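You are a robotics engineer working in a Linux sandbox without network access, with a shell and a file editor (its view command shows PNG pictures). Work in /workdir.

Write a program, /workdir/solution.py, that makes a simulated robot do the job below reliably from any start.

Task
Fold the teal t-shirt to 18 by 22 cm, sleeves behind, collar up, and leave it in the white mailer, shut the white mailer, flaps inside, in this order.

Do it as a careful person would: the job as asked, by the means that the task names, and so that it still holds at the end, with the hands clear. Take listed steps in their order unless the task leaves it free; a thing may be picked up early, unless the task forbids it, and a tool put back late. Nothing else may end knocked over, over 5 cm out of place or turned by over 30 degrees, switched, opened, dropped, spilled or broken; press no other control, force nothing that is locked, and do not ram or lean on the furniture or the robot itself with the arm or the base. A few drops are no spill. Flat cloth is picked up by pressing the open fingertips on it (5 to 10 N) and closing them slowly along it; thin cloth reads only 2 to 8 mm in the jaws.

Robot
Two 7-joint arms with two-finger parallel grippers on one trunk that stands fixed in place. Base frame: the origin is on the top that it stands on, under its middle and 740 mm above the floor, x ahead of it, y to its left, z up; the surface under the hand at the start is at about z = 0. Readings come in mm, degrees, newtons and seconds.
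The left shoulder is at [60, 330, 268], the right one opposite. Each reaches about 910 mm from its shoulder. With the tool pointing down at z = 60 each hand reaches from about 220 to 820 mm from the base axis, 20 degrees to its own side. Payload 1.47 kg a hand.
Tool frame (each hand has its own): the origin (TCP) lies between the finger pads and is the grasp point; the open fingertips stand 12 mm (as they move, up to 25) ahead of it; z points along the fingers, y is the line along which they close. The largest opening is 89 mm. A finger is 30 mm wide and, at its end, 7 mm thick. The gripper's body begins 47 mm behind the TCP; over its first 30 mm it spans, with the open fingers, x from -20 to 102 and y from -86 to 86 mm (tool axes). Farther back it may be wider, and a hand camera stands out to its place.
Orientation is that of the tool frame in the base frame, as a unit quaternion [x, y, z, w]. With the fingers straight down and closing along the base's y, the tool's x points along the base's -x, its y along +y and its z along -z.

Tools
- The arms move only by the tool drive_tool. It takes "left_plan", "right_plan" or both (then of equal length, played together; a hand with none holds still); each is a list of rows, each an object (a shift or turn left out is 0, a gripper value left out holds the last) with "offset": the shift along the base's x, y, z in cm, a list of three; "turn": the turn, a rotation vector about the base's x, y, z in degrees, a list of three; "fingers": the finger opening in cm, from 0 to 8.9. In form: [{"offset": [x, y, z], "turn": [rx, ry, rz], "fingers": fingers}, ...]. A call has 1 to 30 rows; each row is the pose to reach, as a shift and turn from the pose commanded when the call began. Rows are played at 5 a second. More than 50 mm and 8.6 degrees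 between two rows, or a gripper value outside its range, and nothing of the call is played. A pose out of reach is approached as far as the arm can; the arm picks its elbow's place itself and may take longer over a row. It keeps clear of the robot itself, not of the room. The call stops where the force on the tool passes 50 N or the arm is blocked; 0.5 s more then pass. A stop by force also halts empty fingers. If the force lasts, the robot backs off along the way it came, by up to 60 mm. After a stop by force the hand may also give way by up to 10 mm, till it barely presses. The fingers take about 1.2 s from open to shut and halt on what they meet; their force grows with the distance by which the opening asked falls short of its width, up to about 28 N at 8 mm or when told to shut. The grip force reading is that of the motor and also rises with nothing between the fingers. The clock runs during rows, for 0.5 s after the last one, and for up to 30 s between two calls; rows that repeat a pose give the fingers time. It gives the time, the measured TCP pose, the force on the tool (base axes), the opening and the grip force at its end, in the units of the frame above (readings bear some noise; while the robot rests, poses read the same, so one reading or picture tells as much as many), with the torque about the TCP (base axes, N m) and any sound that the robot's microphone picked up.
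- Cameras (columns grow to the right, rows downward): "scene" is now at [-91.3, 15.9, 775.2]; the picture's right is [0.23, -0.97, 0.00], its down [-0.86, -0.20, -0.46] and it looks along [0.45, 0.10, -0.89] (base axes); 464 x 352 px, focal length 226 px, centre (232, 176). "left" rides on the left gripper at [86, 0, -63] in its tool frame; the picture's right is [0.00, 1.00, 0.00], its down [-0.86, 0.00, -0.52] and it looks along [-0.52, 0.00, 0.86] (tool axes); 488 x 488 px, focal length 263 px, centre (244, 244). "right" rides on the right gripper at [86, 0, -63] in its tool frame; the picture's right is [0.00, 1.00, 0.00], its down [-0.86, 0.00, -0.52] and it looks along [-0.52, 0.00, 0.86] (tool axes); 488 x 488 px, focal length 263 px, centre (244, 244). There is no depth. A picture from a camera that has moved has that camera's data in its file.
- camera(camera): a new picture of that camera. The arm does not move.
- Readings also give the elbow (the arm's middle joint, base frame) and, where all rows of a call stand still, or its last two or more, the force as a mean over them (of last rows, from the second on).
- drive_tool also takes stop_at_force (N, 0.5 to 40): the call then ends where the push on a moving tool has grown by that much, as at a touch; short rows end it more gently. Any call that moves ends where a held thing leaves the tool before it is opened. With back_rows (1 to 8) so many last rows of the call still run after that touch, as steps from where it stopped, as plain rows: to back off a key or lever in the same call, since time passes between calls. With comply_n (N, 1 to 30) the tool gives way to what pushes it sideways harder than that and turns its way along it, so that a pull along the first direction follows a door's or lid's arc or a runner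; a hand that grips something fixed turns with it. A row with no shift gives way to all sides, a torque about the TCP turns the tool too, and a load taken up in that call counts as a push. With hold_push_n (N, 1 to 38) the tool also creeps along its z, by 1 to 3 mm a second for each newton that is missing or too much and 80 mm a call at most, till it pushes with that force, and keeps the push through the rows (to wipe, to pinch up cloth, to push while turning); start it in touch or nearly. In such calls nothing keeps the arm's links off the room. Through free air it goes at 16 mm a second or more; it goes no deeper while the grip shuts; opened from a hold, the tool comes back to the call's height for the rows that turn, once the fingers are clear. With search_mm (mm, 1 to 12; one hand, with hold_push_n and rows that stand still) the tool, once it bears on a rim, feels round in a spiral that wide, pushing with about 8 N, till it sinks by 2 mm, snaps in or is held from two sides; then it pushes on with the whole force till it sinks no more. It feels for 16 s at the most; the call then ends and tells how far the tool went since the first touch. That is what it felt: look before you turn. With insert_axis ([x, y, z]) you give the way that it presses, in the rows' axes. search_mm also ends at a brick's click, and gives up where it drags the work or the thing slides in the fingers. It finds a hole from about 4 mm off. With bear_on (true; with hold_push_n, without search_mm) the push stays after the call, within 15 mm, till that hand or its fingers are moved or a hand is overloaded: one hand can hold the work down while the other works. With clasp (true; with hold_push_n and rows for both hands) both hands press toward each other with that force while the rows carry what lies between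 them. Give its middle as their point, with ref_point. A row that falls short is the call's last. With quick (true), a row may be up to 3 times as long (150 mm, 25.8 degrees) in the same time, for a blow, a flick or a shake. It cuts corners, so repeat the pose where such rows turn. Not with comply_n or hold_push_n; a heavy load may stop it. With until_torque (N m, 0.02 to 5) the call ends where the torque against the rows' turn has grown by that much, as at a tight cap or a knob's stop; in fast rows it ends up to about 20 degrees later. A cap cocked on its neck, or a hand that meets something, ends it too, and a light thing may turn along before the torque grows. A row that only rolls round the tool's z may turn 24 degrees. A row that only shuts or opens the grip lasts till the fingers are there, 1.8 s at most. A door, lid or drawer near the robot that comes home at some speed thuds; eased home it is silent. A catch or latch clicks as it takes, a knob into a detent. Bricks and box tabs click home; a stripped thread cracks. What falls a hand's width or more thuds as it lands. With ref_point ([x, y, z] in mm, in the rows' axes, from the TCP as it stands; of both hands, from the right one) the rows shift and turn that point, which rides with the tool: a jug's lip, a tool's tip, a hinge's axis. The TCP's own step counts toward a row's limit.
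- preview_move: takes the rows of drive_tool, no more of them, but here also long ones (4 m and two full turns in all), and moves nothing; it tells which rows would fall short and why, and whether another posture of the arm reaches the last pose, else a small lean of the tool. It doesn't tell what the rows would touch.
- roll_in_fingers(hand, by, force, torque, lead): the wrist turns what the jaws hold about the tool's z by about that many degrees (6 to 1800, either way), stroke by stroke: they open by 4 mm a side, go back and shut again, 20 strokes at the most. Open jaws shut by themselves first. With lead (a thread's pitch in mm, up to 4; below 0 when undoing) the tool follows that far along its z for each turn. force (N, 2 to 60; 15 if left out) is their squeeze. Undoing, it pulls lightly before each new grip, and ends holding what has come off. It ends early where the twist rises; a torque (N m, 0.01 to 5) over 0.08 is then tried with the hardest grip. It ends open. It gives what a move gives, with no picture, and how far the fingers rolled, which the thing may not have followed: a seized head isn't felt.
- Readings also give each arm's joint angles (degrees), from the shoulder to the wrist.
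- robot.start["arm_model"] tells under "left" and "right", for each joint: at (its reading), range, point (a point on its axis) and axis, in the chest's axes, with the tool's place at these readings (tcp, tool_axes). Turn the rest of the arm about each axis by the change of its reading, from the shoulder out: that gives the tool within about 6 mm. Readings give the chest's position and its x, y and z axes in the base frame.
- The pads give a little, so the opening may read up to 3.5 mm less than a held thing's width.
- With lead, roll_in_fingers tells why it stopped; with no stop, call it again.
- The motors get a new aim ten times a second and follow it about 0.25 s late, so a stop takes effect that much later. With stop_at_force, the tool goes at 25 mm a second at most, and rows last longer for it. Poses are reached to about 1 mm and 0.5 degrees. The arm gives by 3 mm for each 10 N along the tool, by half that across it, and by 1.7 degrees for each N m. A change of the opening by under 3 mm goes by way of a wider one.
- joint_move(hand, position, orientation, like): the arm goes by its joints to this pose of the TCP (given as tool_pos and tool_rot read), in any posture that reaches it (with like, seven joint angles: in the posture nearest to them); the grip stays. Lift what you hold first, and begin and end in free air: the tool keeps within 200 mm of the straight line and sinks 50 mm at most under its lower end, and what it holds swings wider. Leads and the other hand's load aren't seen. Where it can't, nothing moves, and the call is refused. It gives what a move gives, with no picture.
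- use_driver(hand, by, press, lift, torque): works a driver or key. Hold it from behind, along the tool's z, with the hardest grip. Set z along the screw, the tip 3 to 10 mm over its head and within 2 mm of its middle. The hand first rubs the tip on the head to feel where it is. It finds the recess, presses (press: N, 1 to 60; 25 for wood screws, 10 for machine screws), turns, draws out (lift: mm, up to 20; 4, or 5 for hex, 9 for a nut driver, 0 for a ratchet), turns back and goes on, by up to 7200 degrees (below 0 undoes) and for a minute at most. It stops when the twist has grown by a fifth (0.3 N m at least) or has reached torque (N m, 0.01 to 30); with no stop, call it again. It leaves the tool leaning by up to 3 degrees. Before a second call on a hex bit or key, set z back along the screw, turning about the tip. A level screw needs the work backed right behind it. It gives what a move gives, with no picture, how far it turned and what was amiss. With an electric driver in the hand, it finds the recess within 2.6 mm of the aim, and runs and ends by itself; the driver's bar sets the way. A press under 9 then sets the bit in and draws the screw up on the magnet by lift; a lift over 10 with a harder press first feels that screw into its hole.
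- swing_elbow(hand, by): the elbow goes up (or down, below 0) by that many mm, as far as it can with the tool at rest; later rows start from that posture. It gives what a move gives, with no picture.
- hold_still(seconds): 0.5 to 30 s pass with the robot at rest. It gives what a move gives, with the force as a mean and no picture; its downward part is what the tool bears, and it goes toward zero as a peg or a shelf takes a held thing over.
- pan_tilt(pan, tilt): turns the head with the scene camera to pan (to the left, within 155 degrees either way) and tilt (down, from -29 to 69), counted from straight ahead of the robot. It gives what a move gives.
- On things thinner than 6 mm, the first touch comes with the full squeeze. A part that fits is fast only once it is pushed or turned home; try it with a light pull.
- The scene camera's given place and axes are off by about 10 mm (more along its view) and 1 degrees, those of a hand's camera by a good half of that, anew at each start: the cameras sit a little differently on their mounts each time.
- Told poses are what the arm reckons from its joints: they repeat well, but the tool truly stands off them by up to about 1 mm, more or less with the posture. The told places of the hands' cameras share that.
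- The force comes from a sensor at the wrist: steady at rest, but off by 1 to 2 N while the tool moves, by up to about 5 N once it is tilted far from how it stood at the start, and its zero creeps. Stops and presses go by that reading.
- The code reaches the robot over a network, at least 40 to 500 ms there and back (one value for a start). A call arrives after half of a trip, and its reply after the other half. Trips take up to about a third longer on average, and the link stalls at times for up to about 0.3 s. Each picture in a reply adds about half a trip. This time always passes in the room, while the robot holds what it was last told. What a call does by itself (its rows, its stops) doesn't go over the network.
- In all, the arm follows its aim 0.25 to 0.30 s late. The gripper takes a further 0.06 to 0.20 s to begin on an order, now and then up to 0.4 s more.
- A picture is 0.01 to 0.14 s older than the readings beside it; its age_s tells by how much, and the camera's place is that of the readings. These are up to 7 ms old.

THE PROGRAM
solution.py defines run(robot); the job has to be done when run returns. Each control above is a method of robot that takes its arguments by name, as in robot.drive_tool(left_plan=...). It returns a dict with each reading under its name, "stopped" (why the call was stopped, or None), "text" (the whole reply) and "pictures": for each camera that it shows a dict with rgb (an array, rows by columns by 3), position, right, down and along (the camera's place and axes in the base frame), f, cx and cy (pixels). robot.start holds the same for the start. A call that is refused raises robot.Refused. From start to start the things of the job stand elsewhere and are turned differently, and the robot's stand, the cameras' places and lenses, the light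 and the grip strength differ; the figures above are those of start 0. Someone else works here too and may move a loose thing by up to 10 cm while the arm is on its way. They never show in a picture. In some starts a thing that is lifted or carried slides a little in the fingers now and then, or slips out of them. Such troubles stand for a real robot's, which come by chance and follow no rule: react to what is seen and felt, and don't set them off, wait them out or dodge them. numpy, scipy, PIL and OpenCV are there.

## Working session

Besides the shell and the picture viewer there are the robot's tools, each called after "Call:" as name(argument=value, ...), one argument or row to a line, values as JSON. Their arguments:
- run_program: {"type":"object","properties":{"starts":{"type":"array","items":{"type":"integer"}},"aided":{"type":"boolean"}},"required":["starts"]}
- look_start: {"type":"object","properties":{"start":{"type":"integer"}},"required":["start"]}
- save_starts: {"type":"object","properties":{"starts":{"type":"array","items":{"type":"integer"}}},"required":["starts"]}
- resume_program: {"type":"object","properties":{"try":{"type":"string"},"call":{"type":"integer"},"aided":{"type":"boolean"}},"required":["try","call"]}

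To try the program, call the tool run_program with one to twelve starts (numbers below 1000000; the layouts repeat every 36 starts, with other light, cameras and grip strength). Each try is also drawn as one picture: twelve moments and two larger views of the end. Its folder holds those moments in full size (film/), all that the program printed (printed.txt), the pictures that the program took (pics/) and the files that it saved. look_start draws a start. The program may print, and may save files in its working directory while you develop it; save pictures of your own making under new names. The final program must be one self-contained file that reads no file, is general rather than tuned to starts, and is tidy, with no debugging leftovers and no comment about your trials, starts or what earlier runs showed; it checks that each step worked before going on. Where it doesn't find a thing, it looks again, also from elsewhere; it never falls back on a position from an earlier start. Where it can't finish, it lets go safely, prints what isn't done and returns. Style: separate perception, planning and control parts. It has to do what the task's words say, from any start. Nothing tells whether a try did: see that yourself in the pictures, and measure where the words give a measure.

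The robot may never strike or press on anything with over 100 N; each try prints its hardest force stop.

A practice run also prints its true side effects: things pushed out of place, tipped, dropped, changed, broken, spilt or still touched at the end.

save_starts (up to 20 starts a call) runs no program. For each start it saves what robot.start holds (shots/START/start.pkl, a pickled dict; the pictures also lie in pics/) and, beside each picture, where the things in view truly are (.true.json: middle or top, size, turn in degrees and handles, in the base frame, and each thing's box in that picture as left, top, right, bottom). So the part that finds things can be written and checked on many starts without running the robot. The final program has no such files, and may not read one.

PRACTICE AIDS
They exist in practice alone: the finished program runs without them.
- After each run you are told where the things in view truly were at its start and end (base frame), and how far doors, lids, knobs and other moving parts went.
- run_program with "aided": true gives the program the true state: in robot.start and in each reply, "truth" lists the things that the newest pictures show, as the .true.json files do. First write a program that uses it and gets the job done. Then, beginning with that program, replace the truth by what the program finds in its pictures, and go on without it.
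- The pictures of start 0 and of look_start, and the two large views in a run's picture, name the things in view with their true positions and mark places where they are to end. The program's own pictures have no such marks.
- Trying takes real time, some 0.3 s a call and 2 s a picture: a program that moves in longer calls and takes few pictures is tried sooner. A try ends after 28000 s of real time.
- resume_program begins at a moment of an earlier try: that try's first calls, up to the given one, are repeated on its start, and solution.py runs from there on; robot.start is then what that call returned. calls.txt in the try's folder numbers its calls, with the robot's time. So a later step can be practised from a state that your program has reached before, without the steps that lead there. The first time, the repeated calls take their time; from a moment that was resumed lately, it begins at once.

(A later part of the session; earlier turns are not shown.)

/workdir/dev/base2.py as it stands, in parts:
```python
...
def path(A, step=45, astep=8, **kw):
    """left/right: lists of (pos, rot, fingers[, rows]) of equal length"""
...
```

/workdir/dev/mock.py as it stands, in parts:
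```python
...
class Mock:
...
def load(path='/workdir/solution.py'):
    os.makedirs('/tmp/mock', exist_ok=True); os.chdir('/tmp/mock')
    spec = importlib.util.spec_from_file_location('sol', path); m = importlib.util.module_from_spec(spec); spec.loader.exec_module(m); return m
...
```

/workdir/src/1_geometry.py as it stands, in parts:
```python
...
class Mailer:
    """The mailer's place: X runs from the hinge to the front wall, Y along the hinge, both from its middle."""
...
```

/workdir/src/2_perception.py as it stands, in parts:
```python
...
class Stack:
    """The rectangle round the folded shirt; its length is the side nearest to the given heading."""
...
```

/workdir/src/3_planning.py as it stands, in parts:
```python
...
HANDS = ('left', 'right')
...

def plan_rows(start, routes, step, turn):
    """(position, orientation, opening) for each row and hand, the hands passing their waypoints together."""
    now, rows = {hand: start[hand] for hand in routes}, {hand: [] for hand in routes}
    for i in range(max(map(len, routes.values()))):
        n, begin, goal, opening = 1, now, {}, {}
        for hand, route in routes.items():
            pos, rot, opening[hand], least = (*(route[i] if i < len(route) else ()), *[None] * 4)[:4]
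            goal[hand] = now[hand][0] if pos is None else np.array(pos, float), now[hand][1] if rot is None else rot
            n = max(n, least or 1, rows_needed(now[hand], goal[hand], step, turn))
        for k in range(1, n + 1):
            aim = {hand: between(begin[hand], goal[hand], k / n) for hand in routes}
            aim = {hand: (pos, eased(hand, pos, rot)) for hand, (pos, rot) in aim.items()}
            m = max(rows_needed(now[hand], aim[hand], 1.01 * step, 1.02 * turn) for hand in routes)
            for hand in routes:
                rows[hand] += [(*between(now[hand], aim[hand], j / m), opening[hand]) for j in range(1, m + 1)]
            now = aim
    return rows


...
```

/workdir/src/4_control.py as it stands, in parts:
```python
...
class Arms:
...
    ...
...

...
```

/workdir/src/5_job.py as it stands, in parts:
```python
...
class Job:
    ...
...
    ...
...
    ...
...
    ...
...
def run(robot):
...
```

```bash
    return (not cloth.shows_print and missing_area(lie, cloth, table_end) < slack and abs(wrap(lie.angle - 90)) < 15
            and 105 < hem[0] < table_end - 300 and abs(hem[1] + 20) < 70)


def pair_at(centre, turn, span, cameras):
    """Waypoints for the two hands, the span apart on a line that is turned from across."""
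    half = np.r_[direction(90 + turn), 0] * span / 2
    return {hand: at(hand, centre + SIDE[hand] * half, cameras[hand] + turn) for hand in HANDS}


def pair_routes(pairs):
    return {hand: [pair[hand] for pair in pairs] for hand in HANDS}


def lay_routes(span, z, cameras, length, nearest):
    """Swing the hanging shirt out and draw it back over the table, the held edge ending near the robot."""
    y = {'left': min(140, span / 2 - 15)}
    y['right'] = y['left'] - span
    end = np.interp(y['right'], [-300, -250, -175], [245, 215, nearest])
    way = (535, z), (535, 0.72 * length), (end + 190, 95), (end + 70, 48), (end, 38)
    return {hand: [at(hand, [x, y[hand], z], cameras[hand], axis=ACROSS if x < 400 else None) for x, z in way]
            for hand in HANDS}


def arc(hand, start, end, camera, height, end_height):
    """Waypoints that carry a pinch over a crease."""
    return [at(hand, [*(start + (end - start) * (1 - np.cos(t)) / 2), z + height * np.sin(t)], camera,
               axis=down(camera).apply(ACROSS))
            for t, z in np.linspace([0, 28], [np.pi, end_height], 13)[1:]]


def plan_side_fold(lie, cloth, side, second, inset):
    """Pinch spots on a sleeve and the hem's corner, the arcs that fold that side in, and the way they go."""
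    out = turn2(np.array([side, 0.]), lie.angle)
    camera = wrap(2 * (heading(out) + 90)) / 2
    sleeve = max((140, 125, 155, 170), key=lambda v: cloth.side_edge(lie, v, side) - 0.3 * abs(v - 140))
    near = 'left' if out[1] > 0 else 'right'
    spots, arcs = {}, {}
    for hand, v in (near, sleeve), (OTHER[near], cloth.end_edge(lie, side * 120) - 28):
        u = cloth.side_edge(lie, v, side) - inset
        crease, creep = STRIP_WIDTH / 2, 3 if second else 8
        if second:
            crease += np.clip(crease - cloth.side_edge(lie, v, -side), -15, 15)
        held = u - IN_FINGERS
        start, end = lie.spread([[side * u, v], [side * (2 * (crease + creep) - held), v]])
        spots[hand] = start, camera
        arcs[hand] = arc(hand, start, end, camera, 0.75 * max(held - crease - 12, 10), 38)
    return spots, arcs, -out


def plan_half_fold(lie, cloth, inset):
    """Pinch spots on the strip's hem, the arcs that bring it to the collar, and the way they go."""
    way = turn2(np.array([0, -1.]), lie.angle)
    spots, arcs = {}, {}
    for hand in HANDS:
        u = SIDE[hand] * HALF_SPAN
        v = cloth.end_edge(lie, u) - inset
        v -= max(125 - lie.spread([u, v])[0], 0)
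        held = v - IN_FINGERS
        start, end = lie.spread([[u, v], [u, 2 * HALF_FOLD - held + 23]])
        camera = within_wrist(hand, start, 90 * SIDE[hand] + heading(way))
        spots[hand] = start, camera
        arcs[hand] = arc(hand, start, end, camera, 0.8 * (held - HALF_FOLD), 46)
    return spots, arcs, way


def plan_turn_over(lie, cloth, inset):
    """Pinch spots on the fold, and the routes that hang the stack from it and lay it down on its other face."""
    middle = (cloth.side_edge(lie, HALF_FOLD - 50, 1) - cloth.side_edge(lie, HALF_FOLD - 50, -1)) / 2
    turn, cameras = lie.angle - 90, {hand: 90 * SIDE[hand] for hand in HANDS}
    spots = {}
    for hand in HANDS:
        u = middle + SIDE[hand] * HALF_SPAN
        spots[hand] = lie.spread([u, cloth.end_edge(lie, u) - inset]), cameras[hand] + turn
    x, y = (spots['left'][0] + spots['right'][0]) / 2
    rise = [(x + 3, y, 90, turn), (x + 18, y, 180, turn), (x - 12, (y - 40) / 2, 255, turn / 2)]
    lay = [(x, -40, z, 0) for x, z in ((260, 250), (255, 215), (275, 180), (330, 130), (390, 75), (435, 42))]
    return spots, pair_routes([pair_at(np.array(pose[:3]), pose[3], 2 * HALF_SPAN, cameras) for pose in rise + lay])


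# ======================================================================== planning: the mailer

LOADING_PLACE = Mailer(355, 325, 0)
STACK_X = -6  # off the front wall, to leave room for the tuck flap
WORK_ANGLE = 14  # of the lid while its flaps are bent
TUCK_Y = -65


def parking_place(table_left):
    """Where the mailer leaves most room for folding and still stands on the table."""
    return Mailer(365, np.clip(table_left - 125, 415, 450), -5)


def over_mailer(mailer, side):
    """The left hand's pose for a picture into the mailer from one of its sides."""
    pos = mailer.point(70, 40 * side, 380)
    return at('left', [max(pos[0], 380), *pos[1:]], mailer.turn + 90 * side, WIDE)


def wall_grip(mailer, z):
    return mailer.point(Mailer.FRONT, 0, z), down(mailer.turn + 90)


def drag_route(grip, stack_heading, mailer):
    """Waypoints that draw the stack round by its fold until it points at the mailer's near wall."""
    lever = 125
    start, end = grip - lever * direction(stack_heading), mailer.point(STACK_X, -365, 0)[:2]
    route = []
    for part in np.linspace(0, 1, 9)[1:]:
        angle = stack_heading + (mailer.turn + 90 - stack_heading) * part
        pivot = start + (end - start) * [np.sin(part * np.pi / 2), 1 - np.cos(part * np.pi / 2)]
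        route.append(at('right', [*(pivot + lever * direction(angle)), 36], angle - 90))
    return route


def loading_route(mailer, length):
    """Waypoints that draw the stack over the near wall and lay it in the middle of the mailer."""
    end = length / 2 - 22
    route = []
    for Y, z, lean in ((-215, 60, 5), (-175, 100, 10), (-120, 105, 14), (-50, 85, 14),
                       (end - 60, 62, 14), (end - 20, 38, 14), (end, 22, 14)):
        tip = mailer.point(STACK_X, Y, z)
        rot = spin(mailer.Y, lean) * reaching('right', tip + 20 * UP, mailer.turn, mailer.X)
        route.append((tip - 22 * rot.apply(UP), rot))
    return route


def beside_lid(mailer, hand, angle, lean):
    """An orientation that points at the lid's edge from the hand's own side, with a finger for each face."""
    way = mailer.lid_axes(angle)[0]
    c, s = direction(lean)
    return frame(-SIDE[hand] * c * mailer.Y - s * way, -SIDE[hand] * way)


def lid_clamp(mailer, angle):
    """The right hand's pose on the near wing and the lid."""
    return mailer.on_lid(angle, 140, -Mailer.WING - 5), beside_lid(mailer, 'right', angle, 12)


def tuck_pinch(mailer, angle):
    """The left hand's pose with the tuck flap pinched flat on the lid."""
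    return mailer.on_lid(angle, Mailer.LID - 21, TUCK_Y, 3.5), frame(-mailer.lid_axes(angle)[0], mailer.Y)


class Flap:
    """Poses with which the left hand bends a flap of the lid over and lays it flat on the lid's inner face."""

    def __init__(self, crease, out, inner, clamp_rot, flat_rot, inset, angle):
        self.crease, self.out, self.inner, self.flat_rot, self.angle = crease, out, inner, flat_rot, angle
        self.clamp = crease + inset * out - clamp_rot.apply(FINGERTIP), clamp_rot
        self.flat = crease - 43 * out + 3.5 * inner - flat_rot.apply(FINGERTIP), flat_rot

    def turned(self, angle, back=0):
        turn = spin(np.cross(self.out, self.inner), angle)
        rot = turn * self.clamp[1]
        return self.crease + turn.apply(self.clamp[0] - self.crease) - back * rot.apply(UP), rot

    def bend(self):
        """Turn the clamped flap over, ease it back to where it stays by itself and let it go."""
        rest = 8 * np.ceil(self.angle / 16)
        angles = [*np.arange(8, self.angle, 8), *np.arange(self.angle, rest - 1, -8)]
        return [self.turned(angle) for angle in angles] + [(None, None, 24), (*self.turned(rest, 60), None, 2)]

    def flatten(self):
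        """Slide over the half-bent flap with one finger, the other passing behind the lid."""
        return [(self.crease + out * self.out + (inner - 28.5) * self.inner - 23 * self.flat_rot.apply(UP),
                 self.flat_rot, 50) for out, inner in ((55, 32), (22, 32), (0, 36), (-20, 34), (-35, 27), (-43, 23))]


def far_wing(mailer):
    rots = [beside_lid(mailer, 'left', WORK_ANGLE, lean) for lean in (25, 15)]
    return Flap(mailer.on_lid(WORK_ANGLE, 150, Mailer.WING), mailer.Y, mailer.lid_axes(WORK_ANGLE)[1], *rots, 18, 120)


def tuck_flap(mailer):
    rot = tuck_pinch(mailer, WORK_ANGLE)[1]
    return Flap(mailer.on_lid(WORK_ANGLE, Mailer.LID, TUCK_Y), *mailer.lid_axes(WORK_ANGLE), rot, rot, 14, 96)


def near_wing_push(mailer, lid_angle, wing_angle, radius=34, clear=0):
    """The pose in which the right hand's shut fingertips hold the near wing bent by an angle."""
    rot, inner = beside_lid(mailer, 'right', WORK_ANGLE, 12), mailer.lid_axes(lid_angle)[1]
    c, s = direction(wing_angle)
    along, face = -c * mailer.Y + s * inner, s * mailer.Y + c * inner
    tip = mailer.on_lid(lid_angle, 150, -Mailer.WING) + radius * along - (7 * abs(c) + 1.5 + clear) * face
    return tip - rot.apply(FINGERTIP), rot


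def lid_press(mailer, angle, clear=0):
    """The pose in which the right hand's shut fingertips bear on the outside of the lid."""
    rot = frame(0.9 * mailer.Y - 0.42 * UP, UP)
    return mailer.on_lid(angle, 140, -112, -10 - clear) - rot.apply(FINGERTIP), rot


F
cat > src/4_control.py <<'F'
# ======================================================================== control

class Arms:
    """Plays waypoints on the robot and keeps track of the commanded poses."""

    def __init__(self, robot):
        self.robot, self.reading, self.pose = robot, robot.start, {}
        self.sync(HANDS)

    def measured(self, hand):
        return np.array(self.reading[hand + '_tool_pos'], float), Rot.from_quat(self.reading[hand + '_tool_rot'])

    def sync(self, hands):
        self.pose.update({hand: self.measured(hand) for hand in hands})

    def pos(self, hand):
        return self.pose[hand][0]

    def opening(self, hand):
        return self.reading[hand + '_opening']

    def holds(self, hand):
        return 1.2 < self.opening(hand) < 25

    def look(self, camera):
        return self.robot.camera(camera=camera)['pictures'][camera]

    def wait(self, seconds):
        self.reading = self.robot.hold_still(seconds=float(np.clip(seconds, 0.5, 30)))

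    def move(self, step=45, quick=False, touch=None, **routes):
        """Play the hands' waypoints. With touch (N), tell whether a push ended the move; any other stop is a setback."""
        options = {'quick': True} if quick else {'stop_at_force': touch} if touch else {}
        rows = plan_rows(self.pose, routes, *((90, 17) if quick else (step, 8.3)))
        for first in range(0, max(map(len, rows.values())), 30):
            part = {hand: rows[hand][first:first + 30] for hand in rows}
            plans = {hand + '_plan': [self.row(hand, *row) for row in part[hand]] for hand in part}
            self.reading = self.robot.drive_tool(**plans, **options)
            if self.reading['stopped']:
                self.sync(part)
                expect(touch, self.reading['stopped'])
                return True
            self.pose.update({hand: part[hand][-1][:2] for hand in part})
            self.sync([hand for hand in part if rows_needed(self.pose[hand], self.measured(hand), 15, 6) > 1])
        return False

    def row(self, hand, pos, rot, opening):
        row = {'offset': ((pos - self.pos(hand)) / 10).tolist(),
               'turn': (rot * self.pose[hand][1].inv()).as_rotvec(degrees=True).tolist()}
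        return row if opening is None else {**row, 'fingers': opening / 10}

    def route(self, **goals):
        return plan_route({hand: (*self.pose[hand], None) for hand in HANDS}, goals)

    def travel(self, quick=False, **goals):
        self.move(quick=quick, **self.route(**goals))

    def repose(self, hand, pos, rot):
        """Go by the joints to a pose, into the upright posture that the planning reckons with."""
        swing_angle = -SIDE[hand] * azimuth(hand, pos)
        like = [swing_angle, -20, 0, 105, 0, 90, swing_angle + SIDE[hand] * camera_heading(rot)]
        self.reading = self.robot.joint_move(hand=hand, position=[float(v) for v in pos],
                                             orientation=rot.as_quat().tolist(), like=[float(v) for v in like])
        self.sync([hand])

    def settle(self):
        """Undo the twist that long moves leave in an upper arm."""
        for hand in HANDS:
            if abs(self.reading[hand + '_joint angles'][2]) > 25:
                with suppress(self.robot.Refused):
                    self.repose(hand, *self.pose[hand])

    def pinch(self, spots, deeper=0, **others):
        """Pinch up cloth at (point, camera heading) for each hand; other hands go to their goals on the way."""
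        poses = {hand: pinch_pose(hand, *spot, deeper) for hand, spot in spots.items()}
        routes = self.route(**others, **{hand: (pos + 100 * UP, rot, PINCH) for hand, (pos, rot) in poses.items()})
        for hand, (pos, _) in poses.items():
            routes[hand] += [(pos + z * UP, None, PINCH, rows) for z, rows in ((25, 2), (5, 1), (0, 2))]
        self.move(**routes)
        self.move(**{hand: [SHUT] for hand in spots})
        if not all(self.holds(hand) for hand in spots):
            self.let_go(hands=spots)
            raise MissedGrip('the fingers caught no cloth')

    def carry(self, step=45, **routes):
        """A move after which the hands have to hold what they held before."""
        holding = [hand for hand in routes if self.holds(hand)]
        self.move(step=step, **routes)
        expect(all(self.holds(hand) for hand in holding), 'it slipped out of the fingers')

    def stretch(self, room):
        """Draw the hands apart until the cloth between them is taut; gives a span at which it hangs just slack."""
        self.move(touch=2.0, **{hand: [(self.pos(hand) + SIDE[hand] * room * ACROSS,)] for hand in HANDS})
        expect(all(self.holds(hand) for hand in HANDS), 'the shirt slipped out of the fingers')
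        return self.pos('left')[1] - self.pos('right')[1] - 16

    def let_go(self, sweep=(0, 0), hands=HANDS):
        """Open, brush the pinched edge out along the sweep and rise."""
        ends = {hand: self.pos(hand) + [*sweep, 0] for hand in hands}
        self.move(**{hand: [(None, None, PINCH), (end, None, None, 2), (end + 45 * (UP - self.pose[hand][1].apply(UP)),)]
                     for hand, end in ends.items()})

    def put_down(self):
        """Lower to the table whatever the hands carry, and let go of it."""
        routes = {}
        for hand in HANDS:
            (x, y, z), rot = self.pose[hand]
            if self.opening(hand) < 25 and z > 135:
                camera = easiest(hand, (x, y), camera_heading(rot))
                routes[hand] = [at(hand, [np.clip(x, 280, 400), y, z], camera), at(hand, [300, y, 90], camera)]
        if routes:
            with suppress(Setback):
                self.move(**routes)
        low = [hand for hand in HANDS if self.pos(hand)[2] < 150 or self.opening(hand) < 25]
        if low:
            self.let_go(hands=low)

    def back_off(self, distance=110):
        """Open the hands and draw them back along their fingers."""
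        self.move(step=30, **{hand: [(None, None, 70), (pos - distance * rot.apply(UP),)]
                              for hand, (pos, rot) in self.pose.items()})


F
cat > src/5_job.py <<'F'
# ======================================================================== the job

class Job:
    ROUNDS = 3

    def __init__(self, robot):
        self.arms = Arms(robot)
        self.mailer = self.parking = self.table_end = None
        self.to_do = ['fold the shirt', 'lay it in the mailer', 'shut the mailer']

    # ---------------------------------------------------------------- looking

    def get_ready(self):
        """Bring the arms into their working postures and find the mailer and the table's edges."""
        arms = self.arms
        arms.move(quick=True, **{hand: [(np.maximum(arms.pos(hand), [400, -np.inf, z]), None, WIDE)]
                                 for hand, z in (('left', 400), ('right', 340))})
        arms.repose('right', [330, -100, 380], down(0))
        arms.repose('left', [440, 380, 400], down(0))
        arms.robot.pan_tilt(pan=10, tilt=52)
        pic = arms.look('left')
        self.table_end, table_left = table_edges(pic)
        self.parking = parking_place(table_left)
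        self.mailer = fit_mailer(pic, Mailer(*arms.pos('left')[:2] - [110, 0], 0)) or self.search_mailer()

    def search_mailer(self):
        for y in (380, 270, 490):
            self.arms.travel(left=at('left', [450, y, 420], 0, WIDE))
            mailer = fit_mailer(self.arms.look('left'), Mailer(330, y, 0))
            if mailer:
                return mailer
        raise Setback('the mailer is not to be seen')

    def view_mailer(self, side=1):
        """Look into the mailer from right above it; gives the picture."""
        for _ in range(4):
            guess = self.mailer
            self.arms.travel(quick=True, left=over_mailer(guess, side), right=at('right', [400, 0, 400], -70, WIDE))
            pic = self.arms.look('left')
            self.mailer = fit_mailer(pic, guess) or self.search_mailer()
            if self.mailer.distance(guess) < 45:
                return pic
        raise Setback('the place of the mailer is not clear')

    def measure_mailer(self):
        """The mean of two views from opposite sides, in which the camera's own errors cancel."""
        for _ in range(3):
            self.view_mailer(-1)
            first = self.mailer
            self.view_mailer(1)
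            if first.distance(self.mailer) < 40:
                return Mailer(*(first.centre + self.mailer.centre) / 2, (first.turn + self.mailer.turn) / 2)
        raise Setback('the place of the mailer is not clear')

    def survey(self, height=4):
        """The shirt on the table, seen from above."""
        for y in (-40, -200, 90):
            self.arms.travel(left=at('left', [420, 250 + max(y, 0), 320 + max(y, 0)], 60, PINCH), right=viewpoint(y))
            self.arms.settle()
            cloth = Cloth(self.arms.look('right'), height)
            if cloth.found:
                self.table_end = table_edges(cloth.pic)[0]
                return cloth
        raise Setback('the shirt is not to be seen')

    # ---------------------------------------------------------------- making room

    def slide_mailer(self, place):
        """Slide the mailer to a place by its front wall."""
        arms = self.arms
        for _ in range(5):
            self.view_mailer()
            if self.mailer.distance(place) < 22:
                return
            with suppress(Setback):
                self.grip_and_slide(place)
            arms.move(left=[(None, None, PINCH), (arms.pos('left') * [1, 1, 0] + 300 * UP,)])
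        raise Setback('the mailer could not be moved')

    def grip_and_slide(self, place):
        arms, mailer = self.arms, self.mailer
        arms.move(left=[(*wall_grip(mailer, 250), 60), wall_grip(mailer, 120), wall_grip(mailer, 92)])
        expect(not arms.move(touch=8, left=[wall_grip(mailer, Mailer.HEIGHT)]), 'the fingers met the wall')
        arms.move(left=[SHUT])
        expect(1.2 < arms.opening('left') < 8, 'the fingers missed the wall')
        seen = fit_mailer(arms.look('right'), mailer)
        expect(seen is None or seen.distance(mailer) < 40, 'the wall is held off its middle')
        arms.carry(step=30, left=[wall_grip(place, Mailer.HEIGHT)])
        self.mailer = place

    # ---------------------------------------------------------------- spreading the shirt

    def spread(self):
        """Hang the shirt up and lay it down until it lies flat on its face."""
        for cycle in range(8):
            cloth = self.survey()
            lie = fit_lie(cloth)
            if lie and ready_to_fold(lie, cloth, self.table_end, 3000 if cycle < 4 else 6000):
                return refit(lie, cloth, self.table_end), cloth
            hem = lie and hem_hold(lie, cloth, self.table_end)
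            shoulders = lie and shoulder_hold(lie, cloth, self.table_end)
            try:
                if hem:
                    self.lay_by_hem(*hem)
                elif shoulders:
                    cameras = self.hang(*shoulders)
                    self.lay(self.arms.stretch(35), cameras, 420, 125, 25)
                else:
                    self.lay_by_tips(cloth)
            except Setback:
                self.arms.put_down()
        raise Setback('the shirt would not lie flat')

    def lay_by_tips(self, cloth):
        """Trail the shirt out by one tip, take the far one too, and lay it down stretched between them."""
        arms = self.arms
        p, way = far_tip(in_left_reach(cloth.points, self.table_end), cloth.points.mean(0), 22)
        arms.pinch({'left': (p, within_wrist('left', p, easiest('left', p, way)))},
                   right=at('right', [360, -540, 330], -90, PINCH))
        top, end = np.array([350., -290, 530]), np.array([370., 120, 150])
        trail = (([max(p[0], 300), p[1], 200], 30), ([350, (p[1] + top[1]) / 2, 400],), (top,),
                 (top + [0, 15, -40], None, None, 2), ((top + end) / 2 - 20 * UP, None, None, 6),
                 (end, None, None, 6), ([390, 200, 140],))
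        arms.carry(left=[at('left', *waypoint) for waypoint in trail],
                   right=[()] * 5 + [at('right', [370, -300, 300], -90, WIDE), at('right', [370, -220, 270])])
        for deeper in (0, 2):
            p, way = far_tip(Cloth(arms.look('right')).points, arms.pos('left')[:2], 18 + 4 * deeper)
            with suppress(MissedGrip):
                arms.pinch({'right': (p, within_wrist('right', p, np.clip(wrap(way + 90), -45, 45) - 90))}, deeper)
                break
            arms.travel(right=at('right', [370, -220, 270], opening=WIDE))
        expect(arms.holds('right'), 'the far tip of the shirt was missed')
        arms.carry(left=[at('left', [390, 160, 260], 70), at('left', [400, 110, 400], 70)],
                   right=[at('right', [380, -200, 230], -70), at('right', [400, -280, 400], -70)])
        self.lay(arms.stretch(70), {'left': 70, 'right': -70}, 310, 170, 0)

    def lay_by_hem(self, points, length):
        """The face that hangs toward the robot comes to lie on the table, so that has to be the printed one."""
        cameras = self.hang(points, length)
        span = self.arms.stretch(35)
        if not shows_print(self.arms.look('scene')):
            cameras = self.hang(self.change_hands(span, cameras), span + 10)
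            span = self.arms.stretch(35)
        self.lay(span, cameras, 420, 170, 25)

    def hang(self, points, length):
        """Pinch two points and hang the shirt from them; gives the headings of the hands' cameras."""
        left, right = sorted(points, key=lambda p: -p[1])
        turn = wrap(heading(left - right) - 90)
        spots, cameras = {}, {}
        for hand, p in zip(HANDS, (left, right)):
            outward = abs(90 * SIDE[hand] + turn - azimuth(hand, p)) < 185
            cameras[hand] = SIDE[hand] * (70 if outward else -110)
            spots[hand] = p, within_wrist(hand, p, SIDE[hand] * (90 if outward else -90) + turn)
        self.arms.pinch(spots)
        middle, goal, span = (left + right) / 2, np.array([400., -25]), length - 20
        slack = max(span - norm(left - right), 0)
        self.arms.carry(**pair_routes([
            pair_at(np.r_[middle + (goal - middle) * part, z], turn * rest, span - slack * rest, cameras)
            for part, rest, z in ((0.25, 1, 120), (0.7, 0.8, 260), (1, 0.4, 380), (1, 0, 480))]))
        return cameras

    def change_hands(self, span, cameras):
        """Lay the held edge down end-on to the robot; gives points by which each hand takes the other's corner."""
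        arms = self.arms
        way = (360, 10, 460, -45), (335, 50, 410, -90), (335, 50, 230, -90), (335, -20, 80, -90), (335, -70, 36, -90)
        arms.carry(**pair_routes([pair_at(np.array(pose[:3]), pose[3], span, cameras) for pose in way]))
        far, near = arms.pos('left')[:2], arms.pos('right')[:2]
        arms.let_go()
        arms.move(left=[at('left', [440, 120, 170], 0), at('left', [270, 90, 170], 0)],
                  right=[at('right', [290, -160, 170], -50), at('right', [440, -170, 170], 0)])
        return near + [4, 0.1], far - [4, 0.1]

    def lay(self, span, cameras, length, nearest, sweep):
        self.arms.carry(step=40, **lay_routes(span, self.arms.pos('left')[2], cameras, length, nearest))
        self.arms.let_go((-sweep, 0))

    # ---------------------------------------------------------------- folding

    def grip_for(self, plan, cloth):
        """Pinch where the plan says, after a miss again with a new look and farther in; gives the rest of the plan."""
        for miss in range(3):
            spots, *rest = plan(cloth, 6 * miss)
            with suppress(MissedGrip):
                self.arms.pinch(spots, miss)
                return rest
            cloth = self.survey()
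        raise Setback('the fingers caught no cloth')

    def fold_side(self, lie, cloth, side, second):
        arcs, way = self.grip_for(lambda seen, more: plan_side_fold(lie, seen, side, second, 12 + more), cloth)
        self.arms.carry(**arcs)
        self.arms.let_go(25 * way)
        return self.survey()

    def fold(self, tolerance):
        """Fold both sides and then the hem onto the shirt's back, and turn the stack collar up."""
        arms = self.arms
        lie, cloth = self.spread()
        cloth = self.fold_side(lie, cloth, 1, False)
        lie = refit(lie, cloth, self.table_end, 60)
        expect(all(abs(cloth.side_edge(lie, v, 1) - STRIP_WIDTH / 2) < 35 for v in STRIP_ROWS),
               'the first side did not stay folded')
        cloth = self.fold_side(lie, cloth, -1, True)
        lie = centred_on_strip(lie, cloth)
        expect(all(abs(2 * cloth.side_edge(lie, v, -1) / STRIP_WIDTH - 1) < 2 * tolerance for v in STRIP_ROWS),
               'the strip is not of the right width')
        arcs, way = self.grip_for(lambda seen, more: plan_half_fold(lie, seen, 15 + more), cloth)
        arms.carry(**arcs)
        arms.let_go(15 * way)
        cloth = self.survey(12)
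        expect(abs(cloth.end_edge(lie, 0) - HALF_FOLD) < 45, 'the hem did not stay folded')
        routes, = self.grip_for(lambda seen, more: plan_turn_over(lie, seen, 17 + more), cloth)
        arms.carry(step=27, **routes)
        arms.let_go((10, 0))
        Stack(self.survey(15), 0).check(tolerance)

    # ---------------------------------------------------------------- packing

    def pack(self, tolerance):
        """Draw the stack by its fold over the mailer's near wall."""
        arms = self.arms
        self.slide_mailer(LOADING_PLACE)
        mailer = self.measure_mailer()

        def plan(seen, more):
            found = Stack(seen, 0)
            return {'right': (found.end - (18 + more) * direction(found.heading), found.heading - 90)}, found

        stack, = self.grip_for(plan, self.survey(15), left=at('left', [500, 560, 380], 60, WIDE))
        arms.carry(step=25, right=drag_route(arms.pos('right')[:2], stack.heading, mailer))
        seen = fit_mailer(arms.look('left'), mailer)
        if seen and seen.distance(mailer) > 35:
            mailer = self.mailer = seen
            arms.carry(step=25, right=drag_route(arms.pos('right')[:2], camera_heading(arms.pose['right'][1]) + 90, mailer))
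        arms.carry(step=20, right=loading_route(mailer, stack.size[1]))
        pos = arms.pos('right')
        arms.move(step=25, right=[(None, None, PINCH), (pos + [0, 10, 25],), (pos + [25, -10, 110],)])
        arms.move(right=[at('right', mailer.point(80, -150, 260), 0, WIDE), at('right', [400, 0, 330], -30)])
        pic = self.view_mailer(-1)
        within, astride = cloth_at_mailer(pic, self.mailer)
        expect(within > 15000 and astride < 300, 'the shirt is not all in the mailer')
        Stack(Cloth(pic, 18), self.mailer.turn + 90).check(tolerance + 0.06)

    def unpack(self):
        """Bring back to the table a shirt that has come to lie in the mailer or over its wall."""
        arms = self.arms
        for _ in range(3):
            pic = self.view_mailer()
            if sum(cloth_at_mailer(pic, self.mailer)) < 300:
                return
            p = unpacking_point(Cloth(pic, 10), self.mailer)
            with suppress(Setback):
                arms.pinch({'right': (p, self.mailer.turn - 90)}, left=at('left', [500, 560, 380], 60, WIDE))
                arms.carry(right=[at('right', pos, -45) for pos in ([p[0] + 20, p[1], 200], [400, 60, 430], [370, -120, 400])])
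            arms.put_down()
        raise Setback('the shirt could not be taken out of the mailer')

    def fold_and_pack(self):
        for attempt in range(1, self.ROUNDS + 1):
            tolerance = 0.11 if attempt < self.ROUNDS else 0.18
            try:
                self.slide_mailer(self.parking)
                self.fold(tolerance)
                self.to_do = ['lay the shirt in the mailer', 'shut the mailer']
                self.pack(tolerance)
                self.to_do = ['shut the mailer']
                return
            except Setback as trouble:
                self.arms.put_down()
                if attempt == self.ROUNDS:
                    raise
                print('Folding anew, as', trouble)
                self.to_do = ['fold the shirt', 'lay it in the mailer', 'shut the mailer']
                self.unpack()

    # ---------------------------------------------------------------- shutting the mailer

    def take_lid(self):
        """Clamp the near wing and the lid with the right hand; gives the mailer's place as it is then."""
        arms = self.arms
        for _ in range(3):
            self.slide_mailer(LOADING_PLACE)
            mailer = self.measure_mailer()
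            before = self.mailer
            arms.settle()
            pos, rot = lid_clamp(mailer, 0)
            ready = at('right', mailer.point(60, -430, 300), mailer.turn + 60, 40)
            arms.move(right=[at('right', [400, -60, 350], 0, 40), ready, (pos - 110 * rot.apply(UP), rot)])
            with suppress(Setback):
                arms.move(step=30, right=[(pos, rot), SHUT])
                self.mailer = fit_mailer(arms.look('left'), before) or before
                if arms.holds('right') and self.mailer.distance(before) < 12:
                    return Mailer(*mailer.centre + self.mailer.centre - before.centre, mailer.turn)
            arms.move(right=[(None, None, 40), (pos - 110 * rot.apply(UP),), ready])
        raise Setback('the lid could not be taken hold of')

    def bend_flat(self, flap):
        arms = self.arms
        arms.move(step=30, left=[(*flap.turned(0, 70), 38), flap.clamp, SHUT])
        expect(arms.holds('left'), 'the fingers missed a flap')
        arms.move(left=flap.bend())
        for _ in range(2):
            arms.move(step=15, left=flap.flatten())
            arms.move(left=[(*flap.flat, 0), SHUT])
            if 5.5 < arms.opening('left') < 14:
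                return
            self.release_flat(flap.flat, flap.out, flap.inner)
        raise Setback('a flap would not bend')

    def release_flat(self, pose, out, inner):
        """Open round a flap that springs back, and draw the fingers off past it."""
        pos, rot = pose
        self.arms.move(step=25, left=[(pos + 36 * inner, rot, 86, 5), (pos + 36 * inner + 85 * out,)])

    def lower_lid(self, mailer):
        """Lower the lid by its tuck flap while the right hand keeps the near wing bent, until the wings are inside."""
        arms = self.arms

        def lowering(start, end, wing):
            angles = np.linspace(start, end, 10)[1:]
            return {'left': [tuck_pinch(mailer, angle) for angle in angles],
                    'right': [near_wing_push(mailer, angle, wing) for angle in angles]}

        def push(*how):
            return near_wing_push(mailer, WORK_ANGLE, *how)

        arms.move(step=25, right=[(None, None, 20), push(0, 70, -7), (*push(0, 70, 14), 0), push(0, 34, 12)])
        arms.move(step=12, right=[push(*how) for how in ((0,), (20, 37), (40, 41), (60, 40), (80, 36), (95,))])
        for wing in (110, 125):
            arms.move(step=6, right=[push(wing)])
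            if not arms.move(touch=12, **lowering(WORK_ANGLE, 50, wing)):
                arms.move(step=25, right=[(arms.pos('right') - 55 * mailer.Y,)])
                expect(not arms.move(touch=12, left=[tuck_pinch(mailer, angle) for angle in (54, 58, 62)]), 'the lid jams')
                expect(arms.holds('left'), 'the lid slipped out of the fingers')
                return
            arms.move(**lowering(heading(mailer.lid_axes(90)[::-1] @ -arms.pose['left'][1].apply(UP)), WORK_ANGLE, 95))
        raise Setback('a wing stands on the wall')

    def press_home(self, mailer):
        """Press the lid down on the rim and see that it stays there."""
        arms = self.arms
        arms.move(step=10, right=[lid_press(mailer, angle) for angle in (66, 70)])
        for hold in (1, 4, 10):
            arms.move(touch=20, right=[lid_press(mailer, angle) for angle in np.linspace(73, 91, 7)])
            arms.wait(hold)
            home = arms.pos('right')[2] < lid_press(mailer, 88)[0][2]
            pressed = arms.look('left')
            arms.move(step=25, right=[lid_press(mailer, 90, 60)])
            arms.wait(2)
            if home and lid_shift(pressed, arms.look('left'), mailer) < 5:
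                return
        raise Setback('the lid does not stay down')

    def shut(self):
        """Bend the far wing and the tuck flap over, lower the lid with the near wing bent, and press it home."""
        arms = self.arms
        mailer = self.take_lid()
        wing, tuck = far_wing(mailer), tuck_flap(mailer)
        arms.carry(right=[lid_clamp(mailer, angle) for angle in (5, 10, WORK_ANGLE)],
                   left=[(), (), (mailer.point(60, 180, 430), down(mailer.turn + 70), 38), wing.turned(0, 80)])
        self.bend_flat(wing)
        arms.wait(2.5)
        self.release_flat(wing.flat, wing.out, wing.inner)
        arms.move(left=[(mailer.on_lid(WORK_ANGLE, 330, 200, 30), tuck.flat_rot, 38), tuck.turned(0, 70)])
        self.bend_flat(tuck)
        set_at = arms.reading['time_s'] + 20  # card keeps more of a bend the longer it is held
        self.lower_lid(mailer)
        above, rot = lid_press(mailer, 62, 40)
        arms.move(step=25, right=[(above - 60 * mailer.Y, rot), (above, rot), lid_press(mailer, 62)])
        arms.wait(set_at - arms.reading['time_s'])
        self.release_flat(tuck_pinch(mailer, 62), *mailer.lid_axes(62))
        arms.move(left=[at('left', mailer.point(150, 50, 290), mailer.turn + 15, WIDE)])
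        self.press_home(mailer)
        self.to_do = []


def run(robot):
    job = Job(robot)
    try:
        job.get_ready()
        job.fold_and_pack()
        job.shut()
        print('The shirt lies folded in the shut mailer.')
    except (Setback, robot.Refused) as trouble:
        print('Not done: %s (%s).' % (', '.join(job.to_do), trouble))
    with suppress(Setback, robot.Refused):
        job.arms.back_off()
F
python3 - <<'F'
s=open('/workdir/src/5_job.py').read()
s=s.replace("def grip_for(self, plan, cloth):","def grip_for(self, plan, cloth, **others):").replace("self.arms.pinch(spots, miss)","self.arms.pinch(spots, miss, **others)")
s=s.replace("heading(mailer.lid_axes(90)[::-1] @ -arms.pose['left'][1].apply(UP))","mailer.lid_angle(arms.pos('left'))")
open('/workdir/src/5_job.py','w').write(s)
s=open('/workdir/src/1_geometry.py').read()
s=s.replace('''    def on_lid(self''','''    def lid_angle(self, p):
        """The angle by which the lid is lowered when it passes through p."""
        from_hinge = p - self.point(-self.FRONT, 0, self.HEIGHT)
        return heading([from_hinge @ UP, from_hinge @ self.X])

    def on_lid(self''')
open('/workdir/src/1_geometry.py','w').write(s)
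s=open('/workdir/src/3_planning.py').read()
s=s.replace('''def beside_lid(''','''def unpacking_point(cloth, mailer):
    """A pinch point well within the cloth and clear of the mailer's walls."""
    X, Y = mailer.local(cloth.points).T
    points = cloth.points[(abs(X - 10) < 35) & ((abs(Y) < 70) | (Y < -Mailer.SIDE - 80))]
    expect(len(points), 'the shirt is out of reach on the mailer')
    return points[np.argmin(cloth.field(points))]


def beside_lid(''')
open('/workdir/src/3_planning.py','w').write(s)
F
cat > dev/trace.py <<'F'


# ---- development trace (not part of the final file)
import time, pickle, sys
T0 = time.time(); REC = []; LOG = open('log.txt', 'w'); NP = [0]; TRUTH = {}
def log(*a): print(*a, file=LOG, flush=True)
def i3(v): return ','.join('%.0f' % x for x in v)
def caller():
    f = sys._getframe(2); names = []
    while f and len(names) < 2:
        if f.f_code.co_name not in ('move', 'carry', 'travel', '_move', '_look', '_w', 'look', '<lambda>'): names.append(f.f_code.co_name)
        f = f.f_back
    return '<'.join(names)
def brief(r, tag=''):
    log('%s t%.0f %s' % (tag, r['time_s'], (r['stopped'] or '')[:90]), *['%s %s F%s o%.1f' % (h[0].upper(), i3(r[h + '_tool_pos']), i3(r[h + '_force']), r[h + '_opening']) for h in HANDS], 'real%.0f' % (time.time() - T0))
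    REC.append({k: v for k, v in r.items() if k not in ('pictures', 'truth')}); pickle.dump(REC, open('rec.pkl', 'wb'))
    for l in r['text'].split('\n'):
        if 'reach' in l or 'leant' in l: log('   !!', l[:200])
def _wrap_all():
    move, look, repose = Arms.move, Arms.look, Arms.repose
    def _move(self, *a, **k):
        tag = caller()
        try: return move(self, *a, **k)
        finally: brief(self.reading, tag)
    def _repose(self, *a):
        repose(self, *a); brief(self.reading, 'joint')
    def _look(self, cam):
        tag = caller().split('<')[0]; r = self.robot.camera(camera=cam); NP[0] += 1
        for t in r.get('truth') or []: TRUTH[t['name']] = t
        s = [t for t in r.get('truth') or [] if 'shirt' in t['name']]
        m = {t['name'].replace('white mailer', '').strip(): t for t in r.get('truth') or [] if 'mailer' in t['name']}
        log('PIC', NP[0], cam, tag, *(['|'.join(i3(c) for c in s[0]['own_corners']), 'neck', i3(s[0]['neck']), 'top', s[0]['top_z']] if s and tag == 'survey' else []),
            *['%s %.0f' % (k, m[k]['now']) for k in ('lid', 'tuck flap', 'left lid wing', 'right lid wing') if k in m and abs(m[k]['now']) > 1], *(['box', i3(m['']['centre'][:2]), m['']['yaw'] - 90] if '' in m else []))
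        pickle.dump({'pic': r['pictures'][cam], 'truth': r.get('truth')}, open('p%02d_%s_%s.pkl' % (NP[0], cam, tag), 'wb'))
        return r['pictures'][cam]
    Arms.move, Arms.look, Arms.repose = _move, _look, _repose
    def show(name, text):
        f = globals()[name]
        def _w(*a, **k):
            r = f(*a, **k); log('   =', name, text(r, *a)); return r
        globals()[name] = _w
    show('fit_mailer', lambda r, *a: r and '%s %.1f' % (i3(r.centre), r.turn))
    show('fit_lie', lambda r, c: (r and '%s %.0f' % (i3(r.centre), r.angle), c.shows_print))
    show('missing_area', lambda r, *a: r); show('shows_print', lambda r, *a: r); show('lid_shift', lambda r, *a: r)
    show('cloth_at_mailer', lambda r, *a: i3(r))
    show('refit', lambda r, *a: '%s %.0f' % (i3(r.centre), r.angle))
    rows = lambda lie, c: ' '.join('%d:%.0f/%.0f' % (v, c.side_edge(lie, v, 1), c.side_edge(lie, v, -1)) for v in (100, 140, 220, 300, 360)) + ' end %.0f' % c.end_edge(lie, 0)
    show('plan_side_fold', lambda r, lie, c, *a: rows(lie, c)); show('plan_half_fold', lambda r, lie, c, *a: rows(lie, c))
    show('plan_turn_over', lambda r, lie, c, *a: 'end %.0f w %.0f' % (c.end_edge(lie, 0), c.side_edge(lie, 170, 1) + c.side_edge(lie, 170, -1)))
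    init, fail = Stack.__init__, Setback.__init__
    def _init(self, *a):
        init(self, *a); log('   = STACK', i3(self.size), 'at', i3(self.centre), 'h%.0f fill %.2f' % (self.heading, self.cloth.area / self.size.prod()), self.cloth.shows_print)
    def _fail(self, *a):
        fail(self, *a); log('SETBACK', *a)
    Stack.__init__, Setback.__init__ = _init, _fail
_wrap_all()
F
cat > dev/y1.py <<'F'
def run(robot):
    job = Job(robot); arms = job.arms
    job.get_ready()
    job.slide_mailer(job.parking)
    job.survey()
    job.slide_mailer(LOADING_PLACE)
    arms.travel(left=at('left', [500, 560, 380], 60, WIDE)); fit_mailer(arms.look('left'), job.mailer)
    for name, cam in (('release_flat', 'right'), ('bend_flat', 'right'), ('lower_lid', 'right')):
        def hook(f, cam=cam):
            def g(*a):
                f(*a); arms.look(cam)
            return g
        setattr(job, name, hook(getattr(job, name)))
    job.shut()
    arms.back_off()
F
cat > dev/mk.sh <<'F'
#!/bin/bash
cd /workdir; cat src/[1-5]_*.py "$@" > solution.py; python3 -m py_compile solution.py
F
chmod +x dev/mk.sh; dev/mk.sh dev/trace.py dev/y1.py; wc -l solution.py
```

```text
1449 solution.py
```

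```bash
cd /workdir && cat > dev/mock2.py <<'F'
"""dry run: mock2.py start [park_y] [scenario]"""
import sys, pickle, numpy as np
sys.path.insert(0, '/workdir/dev')
import mock
from mock import Mock, load
k = int(sys.argv[1]); m = load(); r = Mock(k); sc = sys.argv[3] if len(sys.argv) > 3 else 'plain'
t = [t for t in r.truth if t['name'] == 'white mailer'][0]; r.box = (*t['centre'][:2], t['yaw'])
R = '/workdir/runs/'; L = lambda f: pickle.load(open(R + f + '.pkl', 'rb'))['pic']
fold = ['016_start0/p01_right_top', '016_start0/p02_right_side1', '016_start0/p03_right_side2', '016_start0/p05_right_half', '019_start0/p02_right_half']
Q = {'survey': {'plain': ['015_start%d/p02_right_top' % (5 if k == 5 else 0), '015_start%d/p04_right_top' % (5 if k == 5 else 0)],
                'long': ['015_start1/p%02d_right_top' % i for i in (2, 4, 6, 8, 9)], 'swap': ['015_start3/p04_right_top'], 'unpack': []}[sc] + fold,
     'lay_by_tips': ['015_start0/p03_right_trail'], 'view_mailer': ['019_start0/p05_left_box'], 'get_ready': ['020_start0/p01_left_v0']}
def camera(camera):
    f = sys._getframe(1)
    while f.f_code.co_name in ('look', '_look'): f = f.f_back
    q = Q.get(f.f_code.co_name, Q['get_ready']); return {'pictures': {camera: L(q.pop(0) if len(q) > 1 else q[0])}}
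r.camera = camera
m.fit_mailer = lambda pic, g: m.Mailer(*BOX[0][:2], BOX[0][2] - 90)
BOX = [r.box]; left = [2]
def cam(*a):
    left[0] -= 1; return (20000, 0) if left[0] > 0 or sc != 'unpack' else (0, 0)
m.cloth_at_mailer = cam; m.lid_shift = lambda *a: 0; m.shows_print = lambda p: sc != 'swap'; m.Stack.check = lambda *a: None
if len(sys.argv) > 2: m.parking_place = lambda y: m.Mailer(365, float(sys.argv[2]), -5)
def hook(name, before=None, after=None):
    f = getattr(m.Job, name)
    def g(self, *a, **kw):
        print('--', name, 't%.0f' % r.r['time_s'])
        if before: before(self, *a)
        out = f(self, *a, **kw)
        if after: after(self, *a)
        return out
    setattr(m.Job, name, g)
def slid(self, p): BOX[0] = r.box = (*p.centre, p.turn + 90)
hook('grip_and_slide', lambda *a: setattr(r, 'box', None), slid)
hook('take_lid', None, lambda *a: setattr(r, 'box', None))
for n in ('lay_by_tips', 'lay_by_hem', 'fold_side', 'pack', 'bend_flat', 'lower_lid', 'press_home', 'unpack'): hook(n)
op = m.Arms.opening; m.Arms.opening = lambda s, h: 7 if op(s, h) == 4 else op(s, h)
ea = m.eased
def eased(h, p, rot):
    o = ea(h, p, rot); d = np.degrees((o * rot.inv()).magnitude())
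    if d > 0 and r.box is None: print('eased', h, p.round(), round(d))
    return o
m.eased = eased
if sc == 'unpack':
    j = m.Job(r); j.get_ready(); j.slide_mailer(m.LOADING_PLACE); j.unpack(); j.slide_mailer(j.parking)
else: m.run(r)
print('time %.0f' % r.r['time_s'])
F
python3 dev/mock2.py 0 415
```

```text
jm right [ 40. -23.  -0. 114.   0.  88.  40.] []
jm left [ -7. -17.  -0. 106.   0.  91.  -8.] []
-- grip_and_slide t10
jm left [ 13. -21.   0. 123.   0.  78.  73.] []
-- grip_and_slide t29
-- take_lid t40
t54 row 3/5 lid gap -22 right cam [425. 365. 380.] [241. 188. 200.]
-- bend_flat t59
eased left [287. 560. 244.] 0
eased left [290. 495. 213.] 0
-- bend_flat t81
eased left [310. 260. 337.] 1
eased left [304. 260. 314.] 3
eased left [312. 260. 331.] 1
eased left [309. 260. 320.] 1
eased left [309. 260. 309.] 1
eased left [308. 260. 298.] 2
eased left [305. 260. 288.] 2
eased left [301. 260. 279.] 3
eased left [296. 260. 272.] 3
eased left [291. 260. 266.] 5
eased left [285. 260. 259.] 7
eased left [294. 260. 258.] 5
-- lower_lid t92
eased left [509. 327. 236.] 0
eased left [508. 337. 247.] 0
eased left [507. 346. 258.] 0
-- press_home t118
time 127
```

```bash
cd /workdir && python3 - <<'F'
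import re
def sub(f,a,b):
    s=open(f).read(); assert a in s,a; open(f,'w').write(s.replace(a,b))
sub('src/3_planning.py',"def plan_rows(start, routes, step, turn):","def plan_rows(start, routes, may_lean, step, turn):")
sub('src/3_planning.py',"aim = {hand: (pos, eased(hand, pos, rot)) for hand, (pos, rot) in aim.items()}","aim = {hand: (pos, eased(hand, pos, rot) if may_lean else rot) for hand, (pos, rot) in aim.items()}")
sub('src/4_control.py',"plan_rows(self.pose, routes, *(","plan_rows(self.pose, routes, self.may_lean, *(")
sub('src/4_control.py',"        self.sync(HANDS)\n\n    def measured","        self.may_lean = True\n        self.sync(HANDS)\n\n    def measured")
sub('src/5_job.py',"        mailer = self.take_lid()\n","        mailer = self.take_lid()\n        arms.may_lean = False\n")
F
dev/mk.sh dev/trace.py; python3 dev/mock2.py 0 415; python3 dev/mock2.py 5 420 | grep -v '^--\|^jm'
```

```text
jm right [ 40. -23.  -0. 114.   0.  88.  40.] []
jm left [ -7. -17.  -0. 106.   0.  91.  -8.] []
-- grip_and_slide t10
jm left [ 13. -21.   0. 123.   0.  78.  73.] []
-- lay_by_tips t26
t49 row 18/20 lid gap 11 left link5 [280. 140.  43.] [ 280. -374.   43.]
jm left [ 13. -21.   0. 123.   0.  78.  73.] []
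-- lay_by_hem t62
t73 row 21/23 lid gap 3 left cam [193. 140.  41.] [ 193. -173.   41.]
t78 row 0/5 lid gap 12 left cam [170. 140.  38.] [ 170. -173.   38.]
t78 left [153. 140. 127.] err0 elbow[-87. 426. 509.] q[ 39. -46.  19. 169.  24.  64. 109.]
t80 row 1/12 lid gap 11 left cam [196. 137. 159.] [ 179. -149.  172.]
t80 left [174. 138. 143.] err0 elbow[-82. 411. 517.] q[ 36. -43.  19. 164.  19.  65. 109.]
t80 left [196. 137. 159.] err0 elbow[-75. 398. 524.] q[ 33. -40.  19. 160.  15.  67. 108.]
-- fold_side t83
-- fold_side t95
t112 row 15/20 arms gap 32 j7/j7 [139.  25.  86.] [145. -91.  86.]
t117 row 0/1 arms gap 32 j7/j7 [139.  25.  24.] [145. -91.  24.]
t118 row 8/16 arms gap 32 j7/j7 [342.  27. 179.] [342. -89. 176.]
t121 row 3/5 arms gap 32 j7/j7 [513.  29.  91.] [510. -87.  91.]
t127 row 13/19 arms gap 32 j7/j7 [387.  35. 124.] [385. -81. 124.]
t131 row 0/1 arms gap 32 j7/j7 [387.  35.  24.] [385. -81.  24.]
t132 row 8/30 arms gap 32 j7/j7 [389.  31. 217.] [390. -85. 218.]
t132 right [260. -98. 250.] err0 elbow[ -82. -351.  529.] q[ 18. -38.  26. 143.  16.  73. 124.]
t132 right [255. -98. 215.] err0 elbow[ -81. -351.  529.] q[ 18. -37.  28. 148.  18.  67. 124.]
t139 row 1/5 arms gap 32 j7/j7 [440.  18.  42.] [440. -98.  42.]
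jm right [ 53. -24.   3. 113.  -7.  85.  55.] []
-- pack t147
-- grip_and_slide t150
-- take_lid t190
t206 row 3/5 lid gap -22 right cam [425. 365. 380.] [241. 188. 200.]
-- bend_flat t211
-- bend_flat t233
t239 left [285. 260. 259.] err0 elbow[-80. 248. 518.] q[-22. -42.  27. 141.  17.  92.  85.]
-- lower_lid t244
-- press_home t270
The shirt lies folded in the shut mailer.
time 279
t65 row 21/23 lid gap 8 left cam [193. 140.  41.] [ 193. -173.   41.]
t105 row 17/20 arms gap 32 j7/j7 [139.  25.  28.] [145. -91.  28.]
t109 row 0/1 arms gap 32 j7/j7 [139.  25.  24.] [145. -91.  24.]
t110 row 6/16 arms gap 32 j7/j7 [295.  27. 178.] [297. -89. 174.]
t114 row 4/5 arms gap 32 j7/j7 [513.  29. 136.] [510. -87. 136.]
t119 row 14/19 arms gap 32 j7/j7 [387.  35.  86.] [385. -81.  86.]
t124 row 0/1 arms gap 32 j7/j7 [387.  35.  24.] [385. -81.  24.]
t125 row 8/30 arms gap 32 j7/j7 [389.  31. 217.] [390. -85. 218.]
t125 right [260. -98. 250.] err0 elbow[ -84. -349.  528.] q[ 17. -38.  26. 143.  17.  73. 123.]
t125 right [255. -98. 215.] err0 elbow[ -82. -349.  529.] q[ 18. -37.  28. 148.  18.  67. 123.]
t131 row 4/5 arms gap 32 j7/j7 [445.  18. 132.] [445. -98. 132.]
t198 row 3/5 lid gap -22 right cam [425. 365. 380.] [241. 188. 200.]
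The shirt lies folded in the shut mailer.
time 272
```

```bash
cd /workdir && grep -o "elb \[[^]]*\]" runs/012_start6/log.txt | sort -t[ -k2 -n | head -3; dev/mk.sh dev/trace.py dev/y1.py; python3 dev/mock2.py 4 | grep -v '^--\|^jm'
```

```text
elb [-115.1, 344.9, 509.1]
elb [-109.1, 344.2, 513.0]
elb [-109.1, 344.2, 513.0]
t41 row 3/5 lid gap -22 right cam [425. 365. 380.] [241. 188. 200.]
time 114
```

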